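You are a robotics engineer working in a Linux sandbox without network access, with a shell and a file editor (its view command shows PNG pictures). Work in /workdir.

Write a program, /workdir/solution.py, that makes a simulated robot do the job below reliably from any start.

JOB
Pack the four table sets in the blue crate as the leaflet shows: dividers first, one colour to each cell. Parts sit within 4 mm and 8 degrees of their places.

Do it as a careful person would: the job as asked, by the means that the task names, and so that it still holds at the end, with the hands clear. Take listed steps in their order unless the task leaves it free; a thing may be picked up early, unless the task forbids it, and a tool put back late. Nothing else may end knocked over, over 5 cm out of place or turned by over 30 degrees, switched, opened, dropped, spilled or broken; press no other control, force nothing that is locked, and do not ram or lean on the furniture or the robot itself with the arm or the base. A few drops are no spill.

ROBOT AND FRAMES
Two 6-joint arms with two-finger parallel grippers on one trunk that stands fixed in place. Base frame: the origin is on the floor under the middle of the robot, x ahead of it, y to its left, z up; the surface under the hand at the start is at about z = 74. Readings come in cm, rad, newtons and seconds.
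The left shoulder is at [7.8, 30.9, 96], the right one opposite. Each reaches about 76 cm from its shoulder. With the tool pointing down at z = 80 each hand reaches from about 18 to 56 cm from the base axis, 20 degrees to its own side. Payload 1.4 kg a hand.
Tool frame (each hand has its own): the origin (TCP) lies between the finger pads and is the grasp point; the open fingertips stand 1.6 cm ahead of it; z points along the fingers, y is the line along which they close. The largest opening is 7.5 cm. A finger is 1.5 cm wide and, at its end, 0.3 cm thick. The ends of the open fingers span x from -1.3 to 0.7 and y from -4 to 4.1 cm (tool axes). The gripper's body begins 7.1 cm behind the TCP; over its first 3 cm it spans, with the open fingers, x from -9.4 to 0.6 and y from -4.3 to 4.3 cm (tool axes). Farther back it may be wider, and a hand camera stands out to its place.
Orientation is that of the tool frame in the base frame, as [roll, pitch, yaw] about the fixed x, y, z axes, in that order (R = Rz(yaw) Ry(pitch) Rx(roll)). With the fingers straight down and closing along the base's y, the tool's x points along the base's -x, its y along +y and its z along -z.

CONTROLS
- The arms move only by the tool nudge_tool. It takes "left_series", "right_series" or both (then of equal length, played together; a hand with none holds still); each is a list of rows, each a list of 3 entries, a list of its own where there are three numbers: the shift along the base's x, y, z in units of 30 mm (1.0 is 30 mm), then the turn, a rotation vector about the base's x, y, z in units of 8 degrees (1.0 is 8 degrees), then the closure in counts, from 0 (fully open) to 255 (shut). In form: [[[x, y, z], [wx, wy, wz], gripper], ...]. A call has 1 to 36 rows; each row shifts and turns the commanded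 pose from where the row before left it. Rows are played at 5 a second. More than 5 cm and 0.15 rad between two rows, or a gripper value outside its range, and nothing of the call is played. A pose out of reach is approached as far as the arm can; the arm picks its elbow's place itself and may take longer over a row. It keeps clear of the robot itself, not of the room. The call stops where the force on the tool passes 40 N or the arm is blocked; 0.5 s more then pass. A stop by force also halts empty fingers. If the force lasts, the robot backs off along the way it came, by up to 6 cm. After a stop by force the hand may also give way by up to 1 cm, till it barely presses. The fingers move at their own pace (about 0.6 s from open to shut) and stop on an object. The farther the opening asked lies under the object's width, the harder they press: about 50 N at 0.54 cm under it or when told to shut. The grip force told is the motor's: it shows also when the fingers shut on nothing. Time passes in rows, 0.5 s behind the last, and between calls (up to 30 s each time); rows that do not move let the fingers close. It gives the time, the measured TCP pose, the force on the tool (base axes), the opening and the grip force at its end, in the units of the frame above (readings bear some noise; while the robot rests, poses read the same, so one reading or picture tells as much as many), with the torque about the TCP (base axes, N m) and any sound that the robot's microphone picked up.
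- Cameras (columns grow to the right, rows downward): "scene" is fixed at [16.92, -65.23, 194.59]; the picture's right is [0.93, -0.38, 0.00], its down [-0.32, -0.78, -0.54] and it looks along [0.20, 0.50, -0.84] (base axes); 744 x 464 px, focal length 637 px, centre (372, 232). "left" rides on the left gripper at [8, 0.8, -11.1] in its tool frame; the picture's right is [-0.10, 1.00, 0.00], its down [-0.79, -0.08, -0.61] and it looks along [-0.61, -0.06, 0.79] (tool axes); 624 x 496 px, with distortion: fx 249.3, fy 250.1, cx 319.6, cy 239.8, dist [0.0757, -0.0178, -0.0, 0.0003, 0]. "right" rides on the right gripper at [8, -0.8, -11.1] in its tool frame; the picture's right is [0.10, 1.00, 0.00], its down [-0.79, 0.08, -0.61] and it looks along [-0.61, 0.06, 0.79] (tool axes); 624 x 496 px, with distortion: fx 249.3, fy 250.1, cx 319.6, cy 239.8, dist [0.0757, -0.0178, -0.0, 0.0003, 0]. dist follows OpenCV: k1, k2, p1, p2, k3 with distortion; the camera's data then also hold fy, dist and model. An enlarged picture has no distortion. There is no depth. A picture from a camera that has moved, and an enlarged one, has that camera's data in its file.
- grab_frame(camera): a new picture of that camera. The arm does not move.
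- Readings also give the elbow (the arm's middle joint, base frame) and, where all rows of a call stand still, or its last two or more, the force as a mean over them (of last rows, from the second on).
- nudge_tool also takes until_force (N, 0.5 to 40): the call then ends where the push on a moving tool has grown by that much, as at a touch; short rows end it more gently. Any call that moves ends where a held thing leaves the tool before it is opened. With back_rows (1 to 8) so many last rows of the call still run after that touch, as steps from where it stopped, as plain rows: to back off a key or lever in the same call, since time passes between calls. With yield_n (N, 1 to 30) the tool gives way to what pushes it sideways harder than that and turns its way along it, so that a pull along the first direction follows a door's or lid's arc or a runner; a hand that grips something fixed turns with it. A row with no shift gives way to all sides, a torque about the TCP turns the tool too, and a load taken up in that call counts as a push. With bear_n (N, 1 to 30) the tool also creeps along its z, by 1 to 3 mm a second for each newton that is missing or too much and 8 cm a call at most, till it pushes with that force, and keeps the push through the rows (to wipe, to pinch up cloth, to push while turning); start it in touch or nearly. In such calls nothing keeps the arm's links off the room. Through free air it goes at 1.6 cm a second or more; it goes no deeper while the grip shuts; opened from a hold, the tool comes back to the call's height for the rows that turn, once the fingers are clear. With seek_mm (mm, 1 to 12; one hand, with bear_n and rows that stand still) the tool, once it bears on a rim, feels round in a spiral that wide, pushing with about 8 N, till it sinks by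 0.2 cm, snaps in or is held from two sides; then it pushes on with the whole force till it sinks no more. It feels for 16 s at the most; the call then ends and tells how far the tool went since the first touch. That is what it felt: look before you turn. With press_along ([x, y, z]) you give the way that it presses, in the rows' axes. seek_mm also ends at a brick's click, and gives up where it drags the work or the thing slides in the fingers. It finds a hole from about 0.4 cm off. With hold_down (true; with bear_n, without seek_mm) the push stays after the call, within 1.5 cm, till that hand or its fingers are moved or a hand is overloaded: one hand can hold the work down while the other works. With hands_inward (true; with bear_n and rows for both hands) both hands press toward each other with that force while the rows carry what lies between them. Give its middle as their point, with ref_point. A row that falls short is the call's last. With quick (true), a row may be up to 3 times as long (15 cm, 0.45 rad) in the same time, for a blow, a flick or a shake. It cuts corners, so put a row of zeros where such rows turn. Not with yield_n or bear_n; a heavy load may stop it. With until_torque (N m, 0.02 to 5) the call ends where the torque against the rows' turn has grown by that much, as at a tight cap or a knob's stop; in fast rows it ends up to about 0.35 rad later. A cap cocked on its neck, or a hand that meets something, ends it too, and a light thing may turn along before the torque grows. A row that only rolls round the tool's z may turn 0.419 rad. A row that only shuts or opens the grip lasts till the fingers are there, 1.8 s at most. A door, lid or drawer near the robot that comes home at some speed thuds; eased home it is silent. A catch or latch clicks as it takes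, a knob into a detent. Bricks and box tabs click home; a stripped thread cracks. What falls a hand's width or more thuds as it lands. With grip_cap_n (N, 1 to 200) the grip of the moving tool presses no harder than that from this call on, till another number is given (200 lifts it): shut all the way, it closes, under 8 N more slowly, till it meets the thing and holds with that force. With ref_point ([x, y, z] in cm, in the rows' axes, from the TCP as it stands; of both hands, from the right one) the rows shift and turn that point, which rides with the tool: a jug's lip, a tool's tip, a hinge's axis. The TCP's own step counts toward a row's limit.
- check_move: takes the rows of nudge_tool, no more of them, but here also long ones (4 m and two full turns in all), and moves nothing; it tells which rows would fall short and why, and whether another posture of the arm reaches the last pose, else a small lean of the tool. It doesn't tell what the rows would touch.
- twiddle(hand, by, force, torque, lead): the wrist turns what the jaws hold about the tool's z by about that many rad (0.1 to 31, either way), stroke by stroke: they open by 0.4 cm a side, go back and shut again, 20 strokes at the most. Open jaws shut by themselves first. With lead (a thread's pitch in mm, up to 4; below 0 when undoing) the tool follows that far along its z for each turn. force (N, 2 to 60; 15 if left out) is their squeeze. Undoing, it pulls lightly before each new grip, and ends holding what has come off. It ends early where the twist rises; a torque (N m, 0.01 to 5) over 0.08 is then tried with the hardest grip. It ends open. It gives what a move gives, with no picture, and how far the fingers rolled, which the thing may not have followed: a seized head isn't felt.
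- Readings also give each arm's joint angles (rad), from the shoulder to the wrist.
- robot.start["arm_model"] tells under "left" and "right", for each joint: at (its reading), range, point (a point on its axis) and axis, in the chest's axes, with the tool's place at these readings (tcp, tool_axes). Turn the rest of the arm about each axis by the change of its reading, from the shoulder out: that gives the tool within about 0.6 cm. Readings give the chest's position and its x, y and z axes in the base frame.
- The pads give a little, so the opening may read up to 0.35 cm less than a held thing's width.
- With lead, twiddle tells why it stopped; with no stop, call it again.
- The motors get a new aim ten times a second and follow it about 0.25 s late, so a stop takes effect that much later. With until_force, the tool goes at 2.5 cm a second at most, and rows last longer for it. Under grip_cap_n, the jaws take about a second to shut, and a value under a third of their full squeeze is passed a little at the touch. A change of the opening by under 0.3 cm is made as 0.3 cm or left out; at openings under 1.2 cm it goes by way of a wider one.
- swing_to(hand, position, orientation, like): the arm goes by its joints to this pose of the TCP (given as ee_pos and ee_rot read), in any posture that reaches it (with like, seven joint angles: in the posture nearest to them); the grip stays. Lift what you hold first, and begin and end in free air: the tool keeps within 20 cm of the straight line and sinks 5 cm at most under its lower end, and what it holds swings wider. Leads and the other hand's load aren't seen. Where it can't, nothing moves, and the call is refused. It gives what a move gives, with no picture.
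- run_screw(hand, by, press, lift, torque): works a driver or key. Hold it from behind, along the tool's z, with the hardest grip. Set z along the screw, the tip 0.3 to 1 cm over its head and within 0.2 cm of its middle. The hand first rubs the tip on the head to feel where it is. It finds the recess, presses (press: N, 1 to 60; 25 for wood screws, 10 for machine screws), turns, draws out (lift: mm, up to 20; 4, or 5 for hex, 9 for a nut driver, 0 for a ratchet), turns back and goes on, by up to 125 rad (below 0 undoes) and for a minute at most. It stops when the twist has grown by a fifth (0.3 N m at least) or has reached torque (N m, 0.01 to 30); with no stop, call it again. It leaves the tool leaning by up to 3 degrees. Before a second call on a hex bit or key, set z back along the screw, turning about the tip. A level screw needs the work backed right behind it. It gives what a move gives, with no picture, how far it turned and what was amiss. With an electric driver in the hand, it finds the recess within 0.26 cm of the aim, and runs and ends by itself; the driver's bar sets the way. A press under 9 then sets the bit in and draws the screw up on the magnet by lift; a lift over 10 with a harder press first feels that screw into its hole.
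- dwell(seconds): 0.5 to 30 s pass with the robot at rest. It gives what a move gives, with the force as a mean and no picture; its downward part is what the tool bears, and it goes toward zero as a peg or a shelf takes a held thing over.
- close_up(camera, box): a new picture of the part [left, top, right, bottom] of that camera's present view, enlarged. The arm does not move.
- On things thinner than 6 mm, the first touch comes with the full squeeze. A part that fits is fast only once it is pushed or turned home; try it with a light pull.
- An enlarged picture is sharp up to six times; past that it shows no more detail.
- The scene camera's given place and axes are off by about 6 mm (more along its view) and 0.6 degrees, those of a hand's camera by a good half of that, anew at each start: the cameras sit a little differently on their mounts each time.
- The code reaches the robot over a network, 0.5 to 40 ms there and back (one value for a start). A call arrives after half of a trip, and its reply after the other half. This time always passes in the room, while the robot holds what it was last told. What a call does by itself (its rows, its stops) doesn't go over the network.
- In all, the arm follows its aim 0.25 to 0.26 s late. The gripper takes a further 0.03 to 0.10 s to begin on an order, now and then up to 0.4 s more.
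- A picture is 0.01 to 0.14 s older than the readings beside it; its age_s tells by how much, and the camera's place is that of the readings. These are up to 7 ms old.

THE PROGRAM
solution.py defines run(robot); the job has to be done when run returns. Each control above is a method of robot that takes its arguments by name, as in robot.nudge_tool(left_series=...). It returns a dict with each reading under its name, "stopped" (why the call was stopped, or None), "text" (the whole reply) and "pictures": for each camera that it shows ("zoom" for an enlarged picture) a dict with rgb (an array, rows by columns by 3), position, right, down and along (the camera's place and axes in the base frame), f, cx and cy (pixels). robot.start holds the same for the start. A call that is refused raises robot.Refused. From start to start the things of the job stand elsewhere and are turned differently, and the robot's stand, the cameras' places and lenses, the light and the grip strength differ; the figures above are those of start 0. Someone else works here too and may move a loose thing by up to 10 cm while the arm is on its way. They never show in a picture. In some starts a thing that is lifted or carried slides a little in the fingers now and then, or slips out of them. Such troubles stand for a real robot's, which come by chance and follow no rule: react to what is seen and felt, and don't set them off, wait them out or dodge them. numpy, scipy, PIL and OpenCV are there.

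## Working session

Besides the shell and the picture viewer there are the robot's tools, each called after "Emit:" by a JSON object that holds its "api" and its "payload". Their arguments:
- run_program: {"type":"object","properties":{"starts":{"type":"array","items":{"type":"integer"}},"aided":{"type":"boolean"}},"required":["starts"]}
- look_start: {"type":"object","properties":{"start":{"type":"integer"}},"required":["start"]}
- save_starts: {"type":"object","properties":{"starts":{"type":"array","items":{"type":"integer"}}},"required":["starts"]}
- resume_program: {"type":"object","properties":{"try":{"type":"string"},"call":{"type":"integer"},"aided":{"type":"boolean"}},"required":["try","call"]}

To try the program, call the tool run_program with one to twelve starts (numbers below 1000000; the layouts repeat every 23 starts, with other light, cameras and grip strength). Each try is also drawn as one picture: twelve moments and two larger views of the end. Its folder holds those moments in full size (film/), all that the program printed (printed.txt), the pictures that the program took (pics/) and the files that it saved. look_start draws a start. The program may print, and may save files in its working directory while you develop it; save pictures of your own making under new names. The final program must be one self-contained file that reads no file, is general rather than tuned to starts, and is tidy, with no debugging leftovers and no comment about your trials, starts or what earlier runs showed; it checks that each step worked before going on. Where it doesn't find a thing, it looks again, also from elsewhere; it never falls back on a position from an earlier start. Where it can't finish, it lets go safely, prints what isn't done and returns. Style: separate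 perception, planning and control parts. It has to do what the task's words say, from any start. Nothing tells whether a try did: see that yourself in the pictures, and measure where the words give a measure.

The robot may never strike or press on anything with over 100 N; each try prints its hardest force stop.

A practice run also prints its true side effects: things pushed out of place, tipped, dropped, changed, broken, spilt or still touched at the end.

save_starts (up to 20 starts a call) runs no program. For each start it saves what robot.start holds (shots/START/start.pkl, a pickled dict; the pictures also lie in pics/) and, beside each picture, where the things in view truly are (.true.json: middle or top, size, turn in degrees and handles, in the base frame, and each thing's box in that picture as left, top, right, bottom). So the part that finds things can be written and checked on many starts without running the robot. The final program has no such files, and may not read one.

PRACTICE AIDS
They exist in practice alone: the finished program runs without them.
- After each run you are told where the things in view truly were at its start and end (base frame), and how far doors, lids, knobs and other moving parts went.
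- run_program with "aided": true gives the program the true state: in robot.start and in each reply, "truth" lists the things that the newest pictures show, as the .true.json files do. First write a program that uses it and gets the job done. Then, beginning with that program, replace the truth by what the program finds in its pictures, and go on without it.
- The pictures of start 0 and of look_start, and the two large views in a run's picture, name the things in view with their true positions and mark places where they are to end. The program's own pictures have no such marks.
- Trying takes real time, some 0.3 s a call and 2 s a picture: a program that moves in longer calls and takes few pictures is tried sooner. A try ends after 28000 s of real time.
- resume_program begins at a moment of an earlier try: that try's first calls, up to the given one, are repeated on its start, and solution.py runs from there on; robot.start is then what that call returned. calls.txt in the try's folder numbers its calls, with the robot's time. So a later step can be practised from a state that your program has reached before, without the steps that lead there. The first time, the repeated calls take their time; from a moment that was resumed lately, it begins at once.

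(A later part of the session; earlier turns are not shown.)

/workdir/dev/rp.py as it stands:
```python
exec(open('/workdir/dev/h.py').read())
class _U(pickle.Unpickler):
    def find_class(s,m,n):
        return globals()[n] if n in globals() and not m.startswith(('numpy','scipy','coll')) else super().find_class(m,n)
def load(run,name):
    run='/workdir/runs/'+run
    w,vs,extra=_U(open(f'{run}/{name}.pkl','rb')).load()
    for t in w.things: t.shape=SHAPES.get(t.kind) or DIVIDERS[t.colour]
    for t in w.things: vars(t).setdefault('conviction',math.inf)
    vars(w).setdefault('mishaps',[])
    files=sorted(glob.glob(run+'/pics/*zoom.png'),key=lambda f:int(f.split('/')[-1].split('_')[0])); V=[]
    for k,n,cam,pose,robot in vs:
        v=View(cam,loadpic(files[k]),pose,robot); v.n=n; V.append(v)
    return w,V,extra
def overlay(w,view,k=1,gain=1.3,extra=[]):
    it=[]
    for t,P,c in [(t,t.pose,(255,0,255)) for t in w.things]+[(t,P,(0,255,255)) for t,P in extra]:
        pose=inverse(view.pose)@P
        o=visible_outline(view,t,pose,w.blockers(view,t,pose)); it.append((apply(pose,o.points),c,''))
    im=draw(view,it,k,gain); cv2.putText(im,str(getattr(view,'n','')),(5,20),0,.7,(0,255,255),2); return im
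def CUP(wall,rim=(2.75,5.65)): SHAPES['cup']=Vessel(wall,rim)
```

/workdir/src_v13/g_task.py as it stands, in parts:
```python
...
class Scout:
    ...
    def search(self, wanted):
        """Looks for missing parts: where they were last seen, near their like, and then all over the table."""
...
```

```bash
cd /workdir; cat src/b_shapes.py src/f_control.py
```

```text
# ------------------------------------------------------------------------------------------------------
# Shapes. The origin of a thing is the middle of its foot, with z up.
# ------------------------------------------------------------------------------------------------------

BEAD_RADIUS = 0.15

# How an edge looks: the border of a colour, a step into shade, the rim of a glazed face, or a bead.
BORDER, SHADE, GLAZE, BEAD = range(4)
# Points on visible edges, each with the outward normal of the plane through the edge and the eye, and with its look.
Outline = namedtuple('Outline', 'points normals looks')


def joined(outlines):
    return Outline(*(np.concatenate(column) for column in zip(*outlines)))


def part_of(outline, kept):
    return Outline(*(column[kept] for column in outline))


def box(x, y, z):
    return np.array(list(itertools.product(x, y, z)), float)


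def circle(count):
    angles = np.arange(count) * 2 * math.pi / count
    return np.stack([np.cos(angles), np.sin(angles), np.zeros(count)], axis=1)


def turned(profile):
    return np.concatenate([radius * circle(28) + z * Z for radius, z in profile])


def behind(points, triangles, slack):
    """Which points lie more than slack behind a triangle, as seen from the origin."""
    first, second, third = triangles.transpose(1, 0, 2)
    duals = np.stack([np.cross(second, third), np.cross(third, first), np.cross(first, second)])
    volumes = (duals[0] * first).sum(axis=1)
    weights = (duals / np.where(abs(volumes) < 1e-9, np.inf, volumes)[:, None]) @ points.T
    distances = np.linalg.norm(points, axis=1)
    return ((weights > 0).all(axis=0) & (weights.sum(axis=0) * (distances - slack) > distances)).any(axis=0)


class Solid:
    """A convex body."""

    def __init__(self, points):
        hull = ConvexHull(points)
        self.corners = points[hull.vertices]
        self.low, self.high = points.min(axis=0), points.max(axis=0)
        self.planes = np.unique(hull.equations.round(5), axis=0)
        self.triangles = points[hull.simplices]
        normals = hull.equations[:, :3]
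        self.creases = [(points[np.delete(hull.simplices[face], k)], normals[[face, other]])
                        for (face, k), other in np.ndenumerate(hull.neighbors)
                        if face < other and normals[face] @ normals[other] < 0.9999]

    def crease_points(self, spacing):
        """Points along the edges, with the edge's direction and the normals of its two faces."""
        for (start, end), faces in self.creases:
            count = math.ceil(np.linalg.norm(end - start) / spacing)
            for i in range(count):
                yield start + (end - start) * (i + 0.5) / count, unit(end - start), faces

    def distance(self, points, limit):
        """The distance to the nearest point, up to a limit; negative if a point is inside."""
        near = points[((points > self.low - limit) & (points < self.high + limit)).all(axis=1)]
        return (near @ self.planes[:, :3].T + self.planes[:, 3]).max(axis=1).min(initial=limit)


class Shape:
    """A union of convex bodies. Faces that are seen more obliquely than by the angle gloss only mirror the room.

    The cloud of points covers the edges, or the faces of a bulky shape. A ridged one shows its upright edges."""

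    def __init__(self, pieces, look=BORDER, bulky=False, gloss=0.0, ridged=False):
        self.solids, self.look, self.gloss = [Solid(piece) for piece in pieces], look, gloss
        self.corners = np.concatenate([solid.corners for solid in self.solids])
        self.triangles = np.concatenate([solid.triangles for solid in self.solids])
        creases = [entry for solid in self.solids for entry in solid.crease_points(0.45)]
        self.edge_points, self.edge_directions, self.edge_faces = (np.array(column) for column in zip(*creases))
        square = abs(self.edge_faces.prod(axis=1)).sum(axis=1) < 0.01
        self.ridges = ridged & square & (abs(self.edge_directions[:, 2]) > 0.999)
        points = np.concatenate([self.corners, self.surface_points(400) if bulky else self.edge_points])
        self.cloud = points[np.unique((points / 0.3).round(), axis=0, return_index=True)[1]]
        self.middle = (self.corners.min(axis=0) + self.corners.max(axis=0)) / 2
        self.radius = np.linalg.norm(self.corners - self.middle, axis=1).max()

    def outline(self, eye):
        rays = self.edge_points - eye
        facing = np.einsum('nfi,ni->nf', self.edge_faces, unit(rays))
        rim = (facing.min(axis=1) < -self.gloss) & (facing.max(axis=1) > -self.gloss)
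        rim |= self.ridges & (facing.max(axis=1) < -0.3)
        rim &= abs((unit(rays) * self.edge_directions).sum(axis=1)) < 0.97
        normals = unit(np.cross(self.edge_directions[rim], rays[rim]))
        normals *= np.sign((normals * self.edge_faces[rim].sum(axis=1)).sum(axis=1))[:, None]
        free = ~behind(rays[rim] + 0.05 * normals, self.triangles - eye, -1e3) | (facing[rim].max(axis=1) < 0)
        return Outline(self.edge_points[rim][free], normals[free], np.full(free.sum(), self.look))

    def surface_points(self, count):
        """Points spread evenly over the surface."""
        random = np.random.default_rng(0)
        sides = self.triangles[:, 1:] - self.triangles[:, :1]
        areas = np.cumsum(np.linalg.norm(np.cross(sides[:, 0], sides[:, 1]), axis=1))
        chosen = self.triangles[np.searchsorted(areas, (np.arange(count) + 0.5) / count * areas[-1])]
        return np.einsum('nk,nki->ni', random.dirichlet([2, 2, 2], count), chosen)


class Vessel(Shape):
    """A dish, bowl or cup: a turned wall, given as (radius, height) pairs, under a beaded rim."""

    def __init__(self, wall, rim):
        self.wall = np.array(wall, float)
        self.rim_radius, self.rim_z = rim
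        profile = wall[:-1] + [(self.rim_radius + BEAD_RADIUS, self.rim_z + BEAD_RADIUS / 2)]
        super().__init__([turned(profile)])
        self.silhouette = Shape([turned(wall), turned(rim + BEAD_RADIUS * circle(8)[:, :2])], GLAZE).outline

    def rim_points(self, count):
        return self.rim_radius * circle(count) + self.rim_z * Z

    def outline(self, eye):
        """The bead's middle line. From below, the wall hides its far side."""
        points, side = self.rim_points(72), np.sign(eye[2] - self.rim_z)
        normals = side * unit(np.cross(points - eye, np.cross(Z, points)))
        free = np.full(72, True) if side > 0 else ~behind(points - eye, self.triangles - eye, 1.0)
        return Outline(points[free], normals[free], np.full(free.sum(), BEAD))


class Walls(Shape):
    """Thin upright walls. Their cloud also covers their upper faces, so that no grasp is planned astride one."""

    def __init__(self, pieces, gloss=0.0):
        super().__init__(pieces, gloss=gloss)
        top = self.cloud[self.cloud[:, 2] > self.corners[:, 2].max() - 0.01]
        self.cloud = np.concatenate([self.cloud] + [top[row % 2::2] - 0.3 * row * Z for row in range(1, 9)])


class Crate(Walls):
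    """The crate, with a slot in the middle of each wall and a pocket in each corner."""
    HALF, HEIGHT, FLOOR, CELL, POCKET, POCKET_TOP = 13.1, 4.6, 0.4, 6.475, 11.05, 3.4

    def __init__(self):
        wall = box((self.HALF - 0.3, self.HALF), (-self.HALF, self.HALF), (0, self.HEIGHT))
        slot = box((12.0, 12.8), (-0.5, 0.5), (0, self.HEIGHT))
        pocket = apply(shift(self.POCKET, self.POCKET) @ turn('z', 45 * DEG),
                       box((-0.6, 0.6), (-0.95, 0.95), (0, self.POCKET_TOP)))
        floor = box((-self.HALF, self.HALF), (-self.HALF, self.HALF), (0, self.FLOOR))
        super().__init__([floor] + [apply(turn('z', quarter * 90 * DEG), piece)
                                    for quarter in range(4) for piece in (wall, slot, pocket)])

    def outline(self, eye):
        """The outer side of the walls' rounded tops."""
        rounding, sides = 0.12, []
        for outward in circle(4):
            along = np.cross(Z, outward)
            points = ((self.HALF - rounding) * outward + (self.HEIGHT - rounding) * Z
                      + np.linspace(-12.5, 12.5, 44)[:, None] * along)
            normals = unit(np.cross(points - eye, along))
            if eye @ outward > self.HALF + 0.06 * eye[2]:
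                sides.append(Outline(points + rounding * (0.87 * outward + 0.5 * Z), normals, np.full(44, SHADE)))
            else:
                sides.append(Outline(points + rounding * normals, normals, np.full(44, BORDER)))
        return joined(sides)


def divider_shape(bridge):
    """A strip along x; bridge is the range of heights that its notch leaves standing."""
    sides = (-0.15, 0.15)
    return Walls([box((-12.7, -0.21), sides, (0, 4.2)), box((0.21, 12.7), sides, (0, 4.2)),
                  box((-0.21, 0.21), sides, bridge)], gloss=0.12)


def spoon_shape():
    """A spoon that stands on its handle, with its hollow toward -x."""
    ring = np.roll(circle(20), 1, axis=1)
    head = np.concatenate([ring * (0, width, length) + (depth, 0, 10.2)
                           for depth, width, length in ((-0.2, 1.9, 2.4), (0.0, 1.9, 2.4), (0.9, 1.1, 1.3))])
    neck = np.concatenate([box((-0.2, 0.2), (-0.55, 0.55), (7.0,)), box((-0.2, 0.2), (-0.78, 0.78), (8.0,))])
    return Shape([box((-0.2, 0.2), (-0.55, 0.55), (0, 7.0)), neck, head], GLAZE, ridged=True)


CRATE = Crate()
DIVIDERS = {'yellow': divider_shape((0, 2.1)), 'red': divider_shape((2.1, 4.2))}
SHAPES = {'crate': CRATE, 'spoon': spoon_shape(),
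          'dish': Vessel([(3.0, 0), (4.47, 1.2), (5.12, 2.2)], (5.05, 2.25)),
          'bowl': Vessel([(2.1, 0), (3.4, 1.2), (4.05, 2.4), (4.42, 4.5)], (4.365, 4.65)),
          'cup': Vessel([(1.54, 0), (2.58, 1.8), (2.78, 5.5)], (2.75, 5.65))}


def loop(corners, count):
    """Evenly spaced points round a polygon."""
    corners = np.vstack([corners, corners[:1]])
    lengths = np.cumsum(np.linalg.norm(np.diff(corners, axis=0, prepend=corners[:1]), axis=1))
    return np.transpose([np.interp(np.arange(count) / count * lengths[-1], lengths, axis) for axis in corners.T])


# The line round each part that shows as an edge from nearly every side.
SPOON_SIDE = np.array([(0, 0.55, 0), (0, 0.55, 7.0), (0, 0.8, 8.0), (0, 1.65, 9.0), (0, 1.9, 10.2), (0, 1.65, 11.4),
                       (0, 0.65, 12.5)])
BRIMS = {'spoon': loop(np.vstack([SPOON_SIDE, SPOON_SIDE[::-1] * (1, -1, 1)]), 36),
         'divider': loop(box((-12.7, 12.7), (0,), (0, 4.2))[[0, 1, 3, 2]], 44),
         **{kind: SHAPES[kind].rim_points(28) for kind in ('dish', 'bowl', 'cup')}}

# A finger's sections from its tip back: z, the x of its slanted side, and the y of its inner and outer face.
FINGER_SECTIONS = ((1.51, -0.58, 0.03, 0.26), (0.0, -1.91, 0.03, 0.54), (-1.2, -2.97, 0.1, 0.77),
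                   (-2.65, -4.3, 0.19, 1.38), (-4.35, -6.8, 0.27, 2.09), (-5.1, -9.4, 0.3, 2.4),
                   (-6.1, -9.4, 0.3, 2.45))
FINGER_FRONT, FULL_GAP = 0.49, 7.5


def finger_shape(sign, sections, margin=0.0):
    """The finger on one side of the tool's y, with the jaws shut."""
    slices = [box((back - margin, FINGER_FRONT + margin), (sign * (inner - margin), sign * (outer + margin)),
                  (z + margin,)) for z, back, inner, outer in sections]
    return Shape([np.concatenate(pair) for pair in zip(slices, slices[1:])])


FINGERS = {sign: finger_shape(sign, FINGER_SECTIONS) for sign in (-1, 1)}
FINGER_COVERS = {sign: finger_shape(sign, FINGER_SECTIONS, 0.15) for sign in (-1, 1)}
PALM = Shape([box((-9.6, 0.8), (-4.5, 4.5), (-8.8, -6.1)), box((-7.4, -1.4), (-3, 3), (-19.5, -8.8))], bulky=True)
HAND_CAMERA = {hand: Shape([box((7.2, 10.6), (0.9 * side - 1.4, 0.9 * side + 1.4), (-13.9, -10.5)),
                            box((-1.4, 7.2), (-0.5 * side, 1.3 * side), (-14.5, -11.7))])
               for hand, side in SIDE.items()}
ARM_LINKS = [Shape([np.concatenate(parts)], bulky=True) for parts in (
    [box((-4.5, 4.5), (-5, 5), (6, UPPER_ARM + 4.5))],
    [box((-4, 5), (-4.5, 4.5), (-4, 9.5)), box((28,), (-3.5, 3.5), (2.5, 9.5))],
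    [box((-3,), (-3.5, 3.5), (-3, 5)), box((4, 11), (-3.5, 3.5), (-3.5, 10))])]
SHELF = (-8.0, 18.0), (-44.5, 44.5), (81.0, 88.0)
TRUNK = Shape([box(*SHELF), np.concatenate([3.3 * circle(8) + (-4, 0, z) for z in (88, 145)]),
               box((-8, 3), (-10, 10), (143, 153))])


# ======================================================================================================
# CONTROL
# ======================================================================================================

class Setback(Exception):
    """A move or a step did not work out. It may be tried again."""


class Drive:
    """Commands for one arm. Friction makes each joint rest short of its command, so the command leads the goal."""
    LEAST_TURN = 0.0012

    def __init__(self, hand):
        self.hand, self.command, self.closure = hand, hand.reading, 0
        self.heading = np.zeros(6)
        self.friction = np.ones((2, 6))

    def usual_lead(self, q):
        torques = abs(gravity_torques(self.hand.name, q))
        return np.array([4.5, 2.0, 6.0, 8.5, 9.0, 9.0]) / 1000 + torques * np.array([0, 2.0, 2.0, 7.0, 10.0, 0]) / 1000

    def commands_along(self, path):
        """The commands under which the readings follow a path. A joint that is to stay is eased off."""
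        commands, reached, lead = [], self.hand.reading, self.command - self.hand.reading
        limit = self.usual_lead(reached) * np.where(abs(path - reached).max(axis=0) > self.LEAST_TURN, 2.5, 0.5)
        lead = np.clip(lead, -limit, limit)
        for q in path:
            moving = abs(q - reached) > self.LEAST_TURN
            self.heading = np.where(moving, np.sign(q - reached), self.heading)
            needed = self.usual_lead(q) * np.where(self.heading > 0, *self.friction)
            sticking = self.heading * lead - abs(q - self.hand.reading) / 4
            lead, reached = np.where(moving, [self.heading * np.maximum(needed, sticking), q], [lead, reached])
            commands.append(within_limits(reached + lead))
        return commands

    def learn(self, before):
        """Learns the friction from how far the joints that have just moved rest behind their command."""
        q = self.hand.reading
        share = np.clip(self.heading * (self.command - q) / self.usual_lead(q), 0.3, 2.5)
        for row, sign in zip(self.friction, (1, -1)):
            row += 0.25 * (share - row) * ((self.heading == sign) & (sign * (q - before) > 0.004))

    def rows(self, commands, stride):
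        """Rows for nudge_tool that pass through the commands, moving by about stride in each."""
        poses = [tool_at(self.hand.name, q) for q in [self.command] + commands]
        steps = [np.linalg.norm(twist_between(*pair).reshape(2, 3), axis=1) for pair in zip(poses, poses[1:])]
        lengths = np.cumsum([0] + [max(distance, 32 * angle) + 1e-6 for distance, angle in steps])
        count = math.ceil(lengths[-1] / stride) + min(3, int(1.5 * lengths[-1] / stride))
        paces = np.minimum(np.minimum(np.arange(1, count + 1) / 2, np.arange(count, 0, -1) ** 1.5 / 6), 1)
        rows, last = [], poses[0]
        for length in np.cumsum(paces) / paces.sum() * lengths[-1]:
            q = [np.interp(length, lengths, joint) for joint in np.transpose([self.command] + commands)]
            pose = tool_at(self.hand.name, q)
            rows.append([((pose[:3, 3] - last[:3, 3]) / 3).tolist(),
                         (rotation_vector(pose @ inverse(last)) / (8 * DEG)).tolist(), self.closure])
            last = pose
        self.command = commands[-1]
        return rows

    def pause(self, count):
        return [[[0, 0, 0], [0, 0, 0], self.closure]] * count


class Rig:
    """The robot's controls, in terms of true poses."""

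    def __init__(self, robot, world):
        self.robot, self.world = robot, world
        self.drives = {hand: Drive(hand) for hand in world.hands.values()}
        self.lenses = {camera: (np.array(picture['rgb'].shape[1::-1]), picture['f'], (picture['cx'], picture['cy']))
                       for camera, picture in robot.start['pictures'].items()}

    def call(self, control, **arguments):
        try:
            reply = getattr(self.robot, control)(**arguments)
        except self.robot.Refused as refusal:
            raise Setback(f'{control} was refused: {refusal}') from refusal
        self.world.read(reply, {hand: drive.command for hand, drive in self.drives.items()})
        return reply

    def picture(self, camera, target=None, radius=0.0):
        """A new view without distortion: the whole field, or enlarged round a target."""
        size, focal, centre = self.lenses[camera]
        middle, half = size / 2, size / 2
        if target is not None:
            point = apply(inverse(self.world.cameras[camera].pose), target)
            half = half * np.clip(radius * focal / point[2] / half[1], 1 / 6, 1)
            middle = np.clip(point[:2] / point[2] * focal + centre, half, size - half)
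        reply = self.robot.close_up(camera=camera, box=np.concatenate([middle - half, middle + half]).round(2).tolist())
        return self.world.view(camera, reply['pictures']['zoom'])

    def get_in_step(self, hand):
        """Makes the arm's command known anew, by sending the arm to where it is. Rows only add to that command."""
        command = within_limits(hand.reading)
        pose = tool_at(hand.name, command)
        with contextlib.suppress(Setback):
            self.call('swing_to', hand=hand.name, position=pose[:3, 3].tolist(),
                      orientation=Rotation.from_matrix(pose[:3, :3]).as_euler('xyz').tolist())
            self.drives[hand].command = command

    def play(self, hand, rows):
        for first in range(0, len(rows), 36):
            reply = self.call('nudge_tool', **{f'{hand.name}_series': rows[first:first + 36]})
            if reply['stopped']:
                for drive in self.drives.values():
                    drive.command = drive.hand.reading
                raise Setback(reply['stopped'])
            if 'out of reach' in reply['text']:
                raise Setback(f'the {hand.name} arm has fallen short')

    def follow(self, hand, path, stride):
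        """Moves along joint readings and waits till the arm rests."""
        drive = self.drives[hand]
        self.play(hand, drive.rows(drive.commands_along(path), stride) + drive.pause(3))

    def fly(self, hand, path):
        """Moves briskly through free air, where the joints' lag tells their friction."""
        before = hand.reading
        self.follow(hand, path, 3.6)
        self.expect(hand, path[-1], 2.2)
        self.drives[hand].learn(before)

    def line(self, hand, *goals, stride=1.5):
        """Moves the tool straight from pose to pose."""
        path = []
        for start, end in zip((hand.pose,) + goals, goals):
            twist = twist_between(start, end)
            count = math.ceil(max(np.linalg.norm(twist[:3]), 20 * np.linalg.norm(twist[3:])) / 0.4 + 1e-9)
            path += [hand.reading_for(start @ from_twist(twist * k / count)) for k in range(1, count + 1)]
        self.follow(hand, path, stride)

    @staticmethod
    def expect(hand, q, tolerance):
        """Makes sure that nothing has kept the tool from where some joint readings put it."""
        if np.linalg.norm((tool_at(hand.name, q) - tool_at(hand.name, hand.reading))[:3, 3]) > tolerance:
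            raise Setback(f'the {hand.name} hand has met something')

    def withdraw(self, hand, grasp):
        """Draws open fingers off a part."""
        self.line(hand, moved(hand.pose, (grasp.standoff + 0.7) * way_out(hand.pose, grasp)))

    def aim(self, hand, points, frame, targets, tolerances):
        """Trims the wrist till the shoulder alone can lower points that ride with the tool onto their targets.

        The wrist makes the finest steps. Targets and their tolerances are given along the axes of a frame."""
        weights, reluctance = 1 / np.ravel(tolerances), np.diag([1e4, 0, 1e4, 10, 10, 30])
        for patience in np.linspace(1, 2, 8):
            rates = np.vstack([frame[:3, :3].T @ hand.rates(point) for point in points]) * weights[:, None]
            misses = (targets - apply(inverse(frame) @ hand.pose, points)).ravel() * weights
            trim = np.linalg.solve(rates.T @ rates + reluctance ** 2, rates.T @ misses) * (0, 0, 0, 1, 1, 1)
            if abs(rates @ trim).reshape(-1, 3)[:, :2].max() < patience:
                break
            self.follow(hand, [trimmed := hand.reading + trim], 3.0)
            self.expect(hand, trimmed, 1.0)

    def hoist(self, hand, point, rise):
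        """Raises a point that rides with the tool, by the shoulder alone."""
        self.follow(hand, [hand.reading + rise / hand.rates(point)[2, 1] * np.eye(6)[1]], 0.6)

    def lower(self, hand, point, height, tolerance):
        """Takes a point that rides with the tool down to a height, in two pushes at most."""
        for _ in range(2):
            above = apply(hand.pose, point)[2] - height
            if above > tolerance:
                self.hoist(hand, point, -above)

    def set_gap(self, hand, gap):
        """Sets the opening that the fingers take in the next move."""
        self.drives[hand].closure = round(255 * (1 - gap / FULL_GAP))

    def grip(self, hand, gap):
        """Eases the arm off whatever it presses on, and then moves the fingers."""
        drive = self.drives[hand]
        easing = drive.rows(drive.commands_along([hand.reading]), 3.0)
        self.set_gap(hand, gap)
        self.play(hand, easing + drive.pause(2))
```

```bash
cd /workdir; cat dev/t66.py; cat dev/build.sh; cat dev/x7.py; cat src/z_dev.py | head -130; sed -n 325,360p src/d_world.py
```

```text
src=open('/workdir/dev/t46.py').read(); exec(src[:src.index("if __name__")])
for run,n in (('036_start287',92),('033_start241',118),('033_start240',95),('033_start234',118),('036_start292',107),('036_start290',86)):
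    n=max(k for k in (int(f[-7:-4]) for f in glob.glob(f'/workdir/runs/{run}/ck???.pkl')) if k<=n)
    p=ck(run,n); w=p.world; t=w.of_kind('divider','red')[0]
    r=Router(w,t).best_route(p.places[1]); h=r.take.hand; tool=r.take.tool; free=eased(t,tool); up=way_up(t,free)
    back=unit((arm_base(h.name)-(free@TOOL_TO_WRIST)[:3,3])*(1,1,0))
    print(run,h.name,'%.1f'%r.take.cost,up,'elbow',h.reading_for(tool)[2].round(2),np.array([h.reading_for(moved(free,k*up))[2] for k in (0,2,3,4.5,6.5)]),'back',[h.reading_for(moved(free,6.5*up+k*back))[2].round(2) for k in (1,2)],(free@TOOL_TO_WRIST)[:3,3])
cd /workdir; if [ "$1" = final ]; then cat src/[a-y]_*.py > solution.py; else cat src/[a-z]_*.py $1 > solution.py; fi; python3 -c "import solution"; wc -l solution.py
_MAXSB = 22
_CNT = Counter(); _RNG = np.random.default_rng()
_DROPS = {('bowl', _RNG.integers(1, 5)), ('spoon', _RNG.integers(1, 5))} | {('cup', k) for k in _RNG.choice([1, 2, 3, 4], 2, replace=False)}
@_wrap(Handler, 'draw_out')
def _(o, p, t, hold, held):
    fresh = t.upright and not t.in_crate and _id(t) < 18
    o(p, t, hold, held)
    if not fresh: return
    _CNT[t.kind] += 1
    if (t.kind, _CNT[t.kind]) in _DROPS:
        h = hold.hand; a = _RNG.uniform(-1, 1); toward = unit((p.world.crate.pose - h.pose)[:3, 3] * (1, 1, 0))
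        p.rig.line(h, moved(h.pose, 2.5 * a * Z if a < 0 else a * (7 * toward + 1.5 * Z)))
        _log('TEXT DROPPING', _nm(t), round(a, 2))
        p.rig.grip(h, min(FULL_GAP, h.gap + 1.2)); p.rig.call('dwell', seconds=0.6); p.rig.grip(h, 0)
        raise Setback('the held thing left the tool')


# ---- development hooks ----
import pickle as _pk, time as _tm, traceback as _tb
np.set_printoptions(precision=2, suppress=True, linewidth=200)
_F = None; _EV = []; _S = dict(n=0, t=0, truth={}, ids={}, agree={})
def _log(*a): print('%4d %6.1f' % (_S['n'], _S['t']), *a, file=_F, flush=True)
def _id(t): return _S['ids'].setdefault(t, len(_S['ids']))
def _nm(t): return '%s%s%d' % (t.colour[0], t.kind[:3], _id(t))
def _tw(a, b): return twist_between(a, b) * [10, 10, 10, 57.3, 57.3, 57.3]
class _Proxy:
    def __init__(s, r): s._r = r; s.start = r.start; s.Refused = r.Refused
    def __getattr__(s, name):
        def f(**k):
            r = getattr(s._r, name)(**k); _S['n'] += 1; _S['t'] = r.get('time', _S['t'])
            if not r.get('pictures'): _S['truth'] = {}
            elif r.get('truth'):
                T = r['truth']; T = T.get('things') if isinstance(T, dict) else T
                _S['truth'].update({(x['name'], tuple(x['centre'])): x for x in T if 'centre' in x})
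            W = ('sound', 'heard', 'thud', 'click', 'out of reach', 'stop')
            if r.get('stopped') or any(w in r['text'] for w in W[:-1]): _log('TEXT', r['stopped'], [l for l in r['text'].split('\n') if any(w in l for w in W)])
            return r
        return f
def _wrap(cls, name):
    def deco(f):
        orig = getattr(cls, name); setattr(cls, name, lambda *a, **k: f(orig, *a, **k))
    return deco
@_wrap(World, 'read')
def _(o, w, reply, commands=None): o(w, reply, commands); _S['reply'] = reply
@_wrap(World, 'view')
def _(o, w, camera, picture):
    v = o(w, camera, picture); v.n = _S['n']; _S['k'] = v.k = _S.get('k', -1) + 1; return v
def _dump(name, w, views, extra=None):
    _pk.dump((w, [(v.k, v.n, v.camera, v.pose, v.robot) for v in views], extra), open(name, 'wb'))
@_wrap(World, 'observe')
def _(o, w, views, t, *a):
    if t is w.crate: _dump('w%03d.pkl' % _S['n'], w, views, (_S.get('focus'), list(_S['truth'].values())))
    return o(w, views, t, *a)
@_wrap(World, 'discover')
def _(o, w, views, *a): _dump('d%03d.pkl' % _S['n'], w, views, a); return o(w, views, *a)
def _truth_rel(w, t):
    T = list(_S['truth'].values())
    for x in T:
        if x['name'] == 'blue crate': _S['crate'] = shift(*x['centre'][:2], 74) @ turn('z', (x['yaw'] + 90) * DEG)
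    if 'crate' not in _S: return ''
    est = apply(inverse(w.crate.pose) @ t.pose, t.shape.middle)
    c = [(apply(inverse(_S['crate']), x['centre']), x) for x in T if x['name'].startswith(t.colour) and x['name'].endswith(t.kind)]
    c = [e for e in c if np.linalg.norm(e[0] - est) < 6]
    return 'true-est %s tilt %s/%.0f' % (((c[0][0] - est) * 10).round(1), c[0][1]['tilt'], tilt_of(t.pose) / DEG) if c else ''
@_wrap(Scout, 'look')
def _(o, p, cams, f=None, *a, **k):
    w = p.world; before = f and f.local; c0 = w.crate.pose
    views, res = o(p, cams, f, *a, **k); s = ''
    for v in views:
        s += ' ' + v.camera[0] + ':' + ','.join('%d/%d' % w.agreement([v], t) for t in (w.crate, f) if t)
        im = cv2.resize(np.clip(v.rgb[:, :, ::-1] * 1.3, 0, 255).astype(np.uint8), None, fx=1.5, fy=1.5, interpolation=cv2.INTER_CUBIC)
        for t in w.things:
            pose = inverse(v.pose) @ t.pose
            if not v.contains(apply(pose, t.shape.cloud[::10])).any(): continue
            u = (v.project(apply(pose, visible_outline(v, t, pose, w.blockers(v, t, pose)).points)) + .5) * 1.5 - .5
            for q in u: cv2.circle(im, (int(q[0] * 16), int(q[1] * 16)), 10, (255, 0, 255), -1, cv2.LINE_AA, 4)
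        cv2.putText(im, str(v.n), (5, 20), 0, .7, (0, 255, 255), 2); cv2.imwrite('ov%03d.jpg' % v.n, im)
    ends = ''
    if f and f.kind == 'divider' and (f.holder or f.in_crate): ends = (apply(inverse(w.crate.pose) @ f.pose, [12.7 * X, -12.7 * X]) - (0, 0, 4.6)).ravel().round(2)
    _log('look', res, s, *(('| d', _tw(before, f.local).round(1), _truth_rel(w, f), ends) if f else ()))
    return views, res
@_wrap(Rig, 'follow')
def _(o, rig, h, path, *a, **k):
    q0 = h.reading.copy(); o(rig, h, path, *a, **k); _EV.append(('follow', _S['n'], h.name, q0, path[-1], rig.drives[h].command, h.reading.copy(), rig.drives[h].heading.copy()))
    a, b, c = (tool_at(h.name, q) for q in (q0, path[-1], h.reading))
    _log('  move', h.name[0], (b - a)[:3, 3], 'miss', ((c - b)[:3, 3] * 10).round(1), 'dq', ((h.reading - path[-1]) * 1000).round().astype(int), 'F', np.round(_S['reply'][h.name + '_force']).astype(int), h.gap)
@_wrap(Rig, 'grip')
def _(o, rig, h, gap): o(rig, h, gap); _log('  grip', round(gap, 2), '->', h.gap, h.grip_force)
@_wrap(Handler, 'pick')
def _(o, p, t, hold):
    _S['focus'] = t; _log('PICK', _nm(t), hold.hand.name, 'cost %.1f' % hold.cost, t.pose[:3, 3], 'off %.1f tilt %.0f lean %.0f elbow %.2f' % (hold.grasp.holding[0, 3], 180 - tilt_of(hold.grasp.holding) / DEG, math.asin(hold.tool[2, 1]) / DEG, hold.hand.reading_for(hold.tool)[2])); return o(p, t, hold)
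@_wrap(Handler, 'put_down')
def _(o, p, t, goal, hold):
    _log('PUT', _nm(t), goal.local[:3, 3], 'cost %.1f elbow %.2f' % (hold.cost, hold.hand.reading_for(hold.tool)[2])); r = o(p, t, goal, hold)
    _log('PLACED', _nm(t), ((t.pose - goal.pose)[:3, 3] * 10).round(1), 'tilt %.1f misfit %.2f' % (tilt_of(t.local) / DEG, misfit(t, goal.pose)), 'stag', (10 * stagger(p.world, t, goal))[:2].round(1), _truth_rel(p.world, t)); return r
@_wrap(Scout, 'discover')
def _(o, p, r, wanted, *a):
    old = list(p.world.things); o(p, r, wanted, *a); _log('FOUND', len(p.world.things), *['%s %s' % (_nm(t), t.pose[:3, 3].round(1)) + (' ' + _truth_rel(p.world, t) if len(old) > 12 else '') for t in p.world.things if t not in old], 'MISSING', dict(p.world.missing(wanted)))
@_wrap(World, 'reconsider')
def _(o, w, v, t):
    c, l = t.conviction, t.local; o(w, v, t)
    if c != t.conviction: _log('  FLIP?', v.camera, '%.1f -> %.1f' % (c, t.conviction), 'FLIPPED' * (l is not t.local))
@_wrap(Setback, '__init__')
def _(o, e, *a):
    o(e, *a); _log('SETBACK', *a); _S['sb'] = _S.get('sb', 0) + 1
    if _S['sb'] > _MAXSB: raise RuntimeError('too many setbacks')
_MAXSB = 12
@_wrap(Packer, 'stand_back')
def _(o, p):
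    o(p); _log('FINAL', *['%s%s:%.2f/%d' % (q.colour[0], q.kind[:3], min([misfit(t, q.pose) for t in p.world.of_kind(q.kind, q.colour)] + [99]), q.attempts) for q in p.places])
@_wrap(Scout, 'look_over')
def _(o, p):
    b = {t: t.local for t in p.world.things}; o(p); _log('FINAL look_over moved', *['%s:%.1f' % (_nm(t), 10 * np.linalg.norm(apply(t.local, t.shape.middle) - apply(l, t.shape.middle))) for t, l in b.items() if t.kind in ('cup', 'spoon')])
@_wrap(Packer, 'fill_one')
def _(o, p, *a, **k):
    if sum(q.attempts for q in p.places) > 4 + _MAXSB + sum(q.attempts > 0 for q in p.places): raise RuntimeError('too many redos')
    r, p.rig.robot = p.rig.robot, None; _pk.dump((p, _S['ids']), open('ck%03d.pkl' % _S['n'], 'wb')); p.rig.robot = r
    return o(p, *a, **k)
class _U(_pk.Unpickler):
    def find_class(s, m, n): return globals()[n] if n in globals() and not m.startswith(('numpy', 'scipy', 'coll')) else super().find_class(m, n)
@_wrap(Packer, '__init__')
def _(o, p, robot):
    if robot.start['time'] == 0: return o(p, robot)
    name = open('/workdir/dev/resume.txt').read().split(); q, _S['ids'] = _U(open('/workdir/runs/%s/ck%03d.pkl' % (name[0], int(name[1])), 'rb')).load()
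    vars(p).update(vars(q)); p.rig.robot = robot; _S['n'] = int(name[1]); _S['resumed'] = True
@_wrap(Packer, 'get_bearings')
def _(o, p): _S.get('resumed') or o(p)
_run = run
def run(robot):
    global _F; _F = open('log.txt', 'w'); t0 = _tm.time()
    import sys, types
    if __name__ not in sys.modules or vars(sys.modules[__name__]) is not globals():
        m = sys.modules[__name__] = types.ModuleType(__name__); vars(m).update(globals())
    try: _run(_Proxy(robot))
    except Exception: _log(_tb.format_exc()); print(_tb.format_exc()[-400:])
    finally: _pk.dump((None, _EV), open('events.pkl', 'wb')); print('real %.0f s cpu %.0f' % (_tm.time() - t0, _tm.process_time()))
    def shake(self, point):
        """Doubts where the uncovered vessels stand that are near a point at which something has fallen."""
        vessels = [thing for thing in self.things if thing.round and not thing.holder]
        for thing in vessels:
            covered = any(ground_distance(other, thing) < 3 and other.middle[2] > thing.middle[2] for other in vessels)
            if not covered and math.dist(thing.middle[:2], point[:2]) < 13:
                self.tracker.loosen(thing, resting_spread(thing.pose, 0.3, 0))

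    def of_kind(self, kind, colour=None):
        return [thing for thing in self.things if thing.kind == kind and colour in (None, thing.colour)]

    def missing(self, wanted):
        """What is not known of the wanted numbers for each kind and colour."""
        return wanted - Counter((thing.kind, thing.colour) for thing in self.things)

    @property
    def loads(self):
        return [thing for thing in self.things if thing.holder]

    def load_of(self, hand):
        return next((thing for thing in self.loads if thing.holder is hand), None)

    def other(self, hand):
        return next(other for other in self.hands.values() if other is not hand)

    def view(self, camera, picture):
        """A picture that was taken just now."""
        bodies = [body for hand in self.hands.values() for body in hand.bodies(hand.reading, hand.gap, FINGER_COVERS)
                  if body[1] is not HAND_CAMERA.get(camera)]
        pose = self.cameras[camera].pose
        return View(camera, picture, pose, triangles_from(pose, bodies + [(np.eye(4), TRUNK)]))

    def blockers(self, view, thing, pose):
        """The triangles that may hide a thing at a pose, both in a camera's axes."""
        middle, bodies = apply(pose, thing.shape.middle), []
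        for other in self.things:
```

```bash
cd /workdir; time python3 dev/t66.py; cat dev/t46.py | head -30; nproc
```

```text
036_start287 left 8.0 [-0.17 -0.01  0.98] elbow 0.76 [0.67 0.68 0.69 0.68 0.66] back [np.float64(0.82), np.float64(0.94)] [59.38 10.2  94.25]
033_start241 left 8.2 [-0.17 -0.    0.98] elbow 0.77 [0.67 0.68 0.68 0.67 0.65] back [np.float64(0.8), np.float64(0.91)] [59.48  9.97 94.27]
033_start240 right 12.1 [-0.17  0.    0.98] elbow 0.78 [0.5  0.51 0.51 0.5  0.45] back [np.float64(0.69), np.float64(0.84)] [ 59.8  -31.82  95.39]
033_start234 right 9.0 [-0.17  0.    0.98] elbow 0.7 [0.58 0.6  0.6  0.6  0.59] back [np.float64(0.76), np.float64(0.89)] [ 60.18 -26.54  94.3 ]
036_start292 right 9.5 [-0.17  0.    0.98] elbow 0.69 [0.53 0.57 0.59 0.59 0.59] back [np.float64(0.77), np.float64(0.9)] [ 59.77 -23.76  92.92]
036_start290 right 6.8 [-0.17  0.    0.98] elbow 0.7 [0.63 0.64 0.64 0.64 0.62] back [np.float64(0.78), np.float64(0.91)] [ 61.01 -30.35  94.4 ]
exec(open('/workdir/dev/rp.py').read())
def ck(run,n):
    p,ids=_U(open(f'/workdir/runs/{run}/ck{n:03d}.pkl','rb')).load()
    for t in p.world.things: t.shape=SHAPES.get(t.kind) or DIVIDERS[t.colour]
    return p
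if __name__=='__main__':
    p=ck(sys.argv[1],int(sys.argv[2])); w=p.world
    print('crate',w.crate.pose[:3,3])
    for t in w.things: print(t,t.pose[:3,3],round(tilt_of(t.pose)/DEG,1),end='; ')
    for col in ('yellow','red'):
        t=w.of_kind('divider',col)[0]; print('\n',col,t.pose.round(2),t.upright)
        R=Router(w,t); h=w.hands['right']; n=0;res=[]
        for g in R.grasps:
            for spin in R.spins:
                tool=t.slack_pose@spin@g.closing
                way=(LIFT*way_up(t,tool),g.standoff*way_out(tool,g))
                c=posture_cost(h,tool,way)
                if c<math.inf:
                    b=h.bodies(h.reading_for(tool),g.entry_gap)
                    res.append((c+g.take_cost,c,g.holding[0,3],180-tilt_of(g.holding)/DEG,math.asin(tool[2,1])/DEG,R.surroundings.clearance(b[:2],1.0),R.surroundings.clearance(b[2:]),R.setting(h,g,p.places[0]).cost))
        res.sort()
        print(len(res)); print(np.array(res[:12]))
2
real	0m3.021s
user	0m2.895s
sys	0m0.068s
```

```bash
cd /workdir; cat > dev/t67.py <<'E'
import glob,re,collections,numpy as np
G=collections.defaultdict(list)
for f in sorted(glob.glob('/workdir/runs/0[23][0-9]_*/log.txt')):
    if int(f.split('/')[-2][:3])<25: continue
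    k=None
    for l in open(f):
        m=re.search(r'PICK \w(\w\w\w)',l)
        if m: k=m[1]
        m=re.search(r'grip 0 -> (\S+)',l)
        if m and k: G[k].append((float(m[1]),f.split('/')[-2])); k=None
for k,v in G.items():
    g=np.array([a for a,_ in v]); print(k,len(g),np.percentile(g,[1,10,50,90,99]).round(2),sorted(v)[-8:])
E
python3 dev/t67.py; for r in 287 290 298; do grep -E "PICK .cup|DROPP|SETBACK" runs/036_start$r/log.txt | cut -c1-110 | tail -22 | head -12; echo; done
```

```text
div 165 [0.19 0.19 0.21 0.26 0.62] [(0.3, '029_start200'), (0.3, '033_start241'), (0.34, '033_start246'), (0.34, '034_start269'), (0.34, '036_start283'), (0.41, '033_start240'), (0.98, '025_start159'), (0.98, '034_start274')]
dis 241 [0.2  0.21 0.4  0.54 0.77] [(0.74, '030_start216'), (0.74, '030_start218'), (0.74, '030_start220'), (0.74, '036_start298'), (0.76, '030_start220'), (0.77, '030_start218'), (0.9, '030_start216'), (1.66, '030_start220')]
bow 284 [0.26 0.31 0.48 0.53 0.55] [(0.54, '036_start278'), (0.54, '036_start284'), (0.54, '036_start294'), (0.55, '028_start206'), (0.55, '028_start206'), (0.55, '034_start254'), (0.58, '029_start197'), (0.58, '029_start197')]
cup 291 [5.47 5.49 5.62 5.67 5.98] [(5.68, '036_start280'), (5.69, '034_start258'), (5.7, '030_start218'), (5.7, '033_start241'), (5.98, '036_start287'), (6.0, '036_start290'), (6.01, '036_start287'), (6.04, '036_start298')]
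spo 308 [0.8  0.88 0.92 3.57 3.62] [(3.6, '035_start297'), (3.61, '035_start286'), (3.62, '035_start276'), (3.62, '035_start293'), (3.62, '036_start278'), (3.63, '025_start149'), (3.63, '033_start241'), (3.64, '035_start281')]
 309  491.6 TEXT DROPPING wbow6 -0.54
 312  495.4 SETBACK the held thing left the tool
 415  681.8 PICK wcup12 left cost 1.4 [62.74 68.46 74.39] off 0.1 tilt 55 lean -0 elbow 1.00
 425  701.8 TEXT DROPPING wcup12 0.32
 428  705.8 SETBACK the held thing left the tool
 442  743.2 PICK gcup7 left cost 2.3 [62.63 60.6  74.41] off -0.3 tilt 44 lean -0 elbow 1.04
 459  775.8 SETBACK the left hand has met something
 470  795.1 SETBACK the left hand has met something
 492  831.3 SETBACK the left hand has met something
 503  850.3 SETBACK the left hand has met something
 515  872.6 SETBACK the left hand has met something
 547  944.6 PICK gcup7 left cost 0.0 [40.47 64.27 74.44] off -0.5 tilt 12 lean 2 elbow 1.29

 464  792.6 SETBACK the left hand has met something
 486  831.8 SETBACK the left hand has met something
 534  918.0 PICK gcup10 left cost 1.0 [56.23 18.12 74.89] off -0.4 tilt 35 lean -15 elbow 1.35
 540  923.9 SETBACK the green cup is not where it was
 550  937.7 SETBACK the green bowl is not where it was
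 561  955.5 SETBACK the green dish is not where it was
 624 1094.9 SETBACK no green dish is within reach
 627 1099.8 SETBACK the green cup is in the way
 630 1103.1 SETBACK the green cup is in the way
 633 1106.4 SETBACK the green cup is in the way
 636 1109.8 SETBACK the green cup is in the way
 639 1113.1 SETBACK the green cup is in the way

 399  656.0 TEXT DROPPING gbow5 -0.45
 402  659.8 SETBACK the held thing left the tool
 438  730.4 PICK wcup11 left cost 0.7 [57.96 63.55 74.39] off -0.3 tilt 44 lean -0 elbow 1.03
 447  748.1 TEXT DROPPING wcup11 0.42
 450  752.1 SETBACK the held thing left the tool
 464  787.7 PICK wcup20 left cost 2.6 [53.87 70.83 81.47] off -0.1 tilt 80 lean -37 elbow 1.55
 470  791.8 SETBACK the white cup is not where it was
 483  832.0 PICK wcup21 left cost 5.6 [53.95 70.92 80.69] off 0.1 tilt 100 lean -36 elbow 1.14
 489  840.4 SETBACK the white cup is not where it was
 502  874.2 PICK wcup22 left cost 7.2 [56.42 61.32 75.58] off -0.3 tilt 65 lean -35 elbow 0.85
 530  921.3 PICK gcup12 left cost 0.7 [57.62 47.88 74.41] off -0.4 tilt 35 lean 0 elbow 1.31
 539  938.6 TEXT DROPPING gcup12 0.45
```

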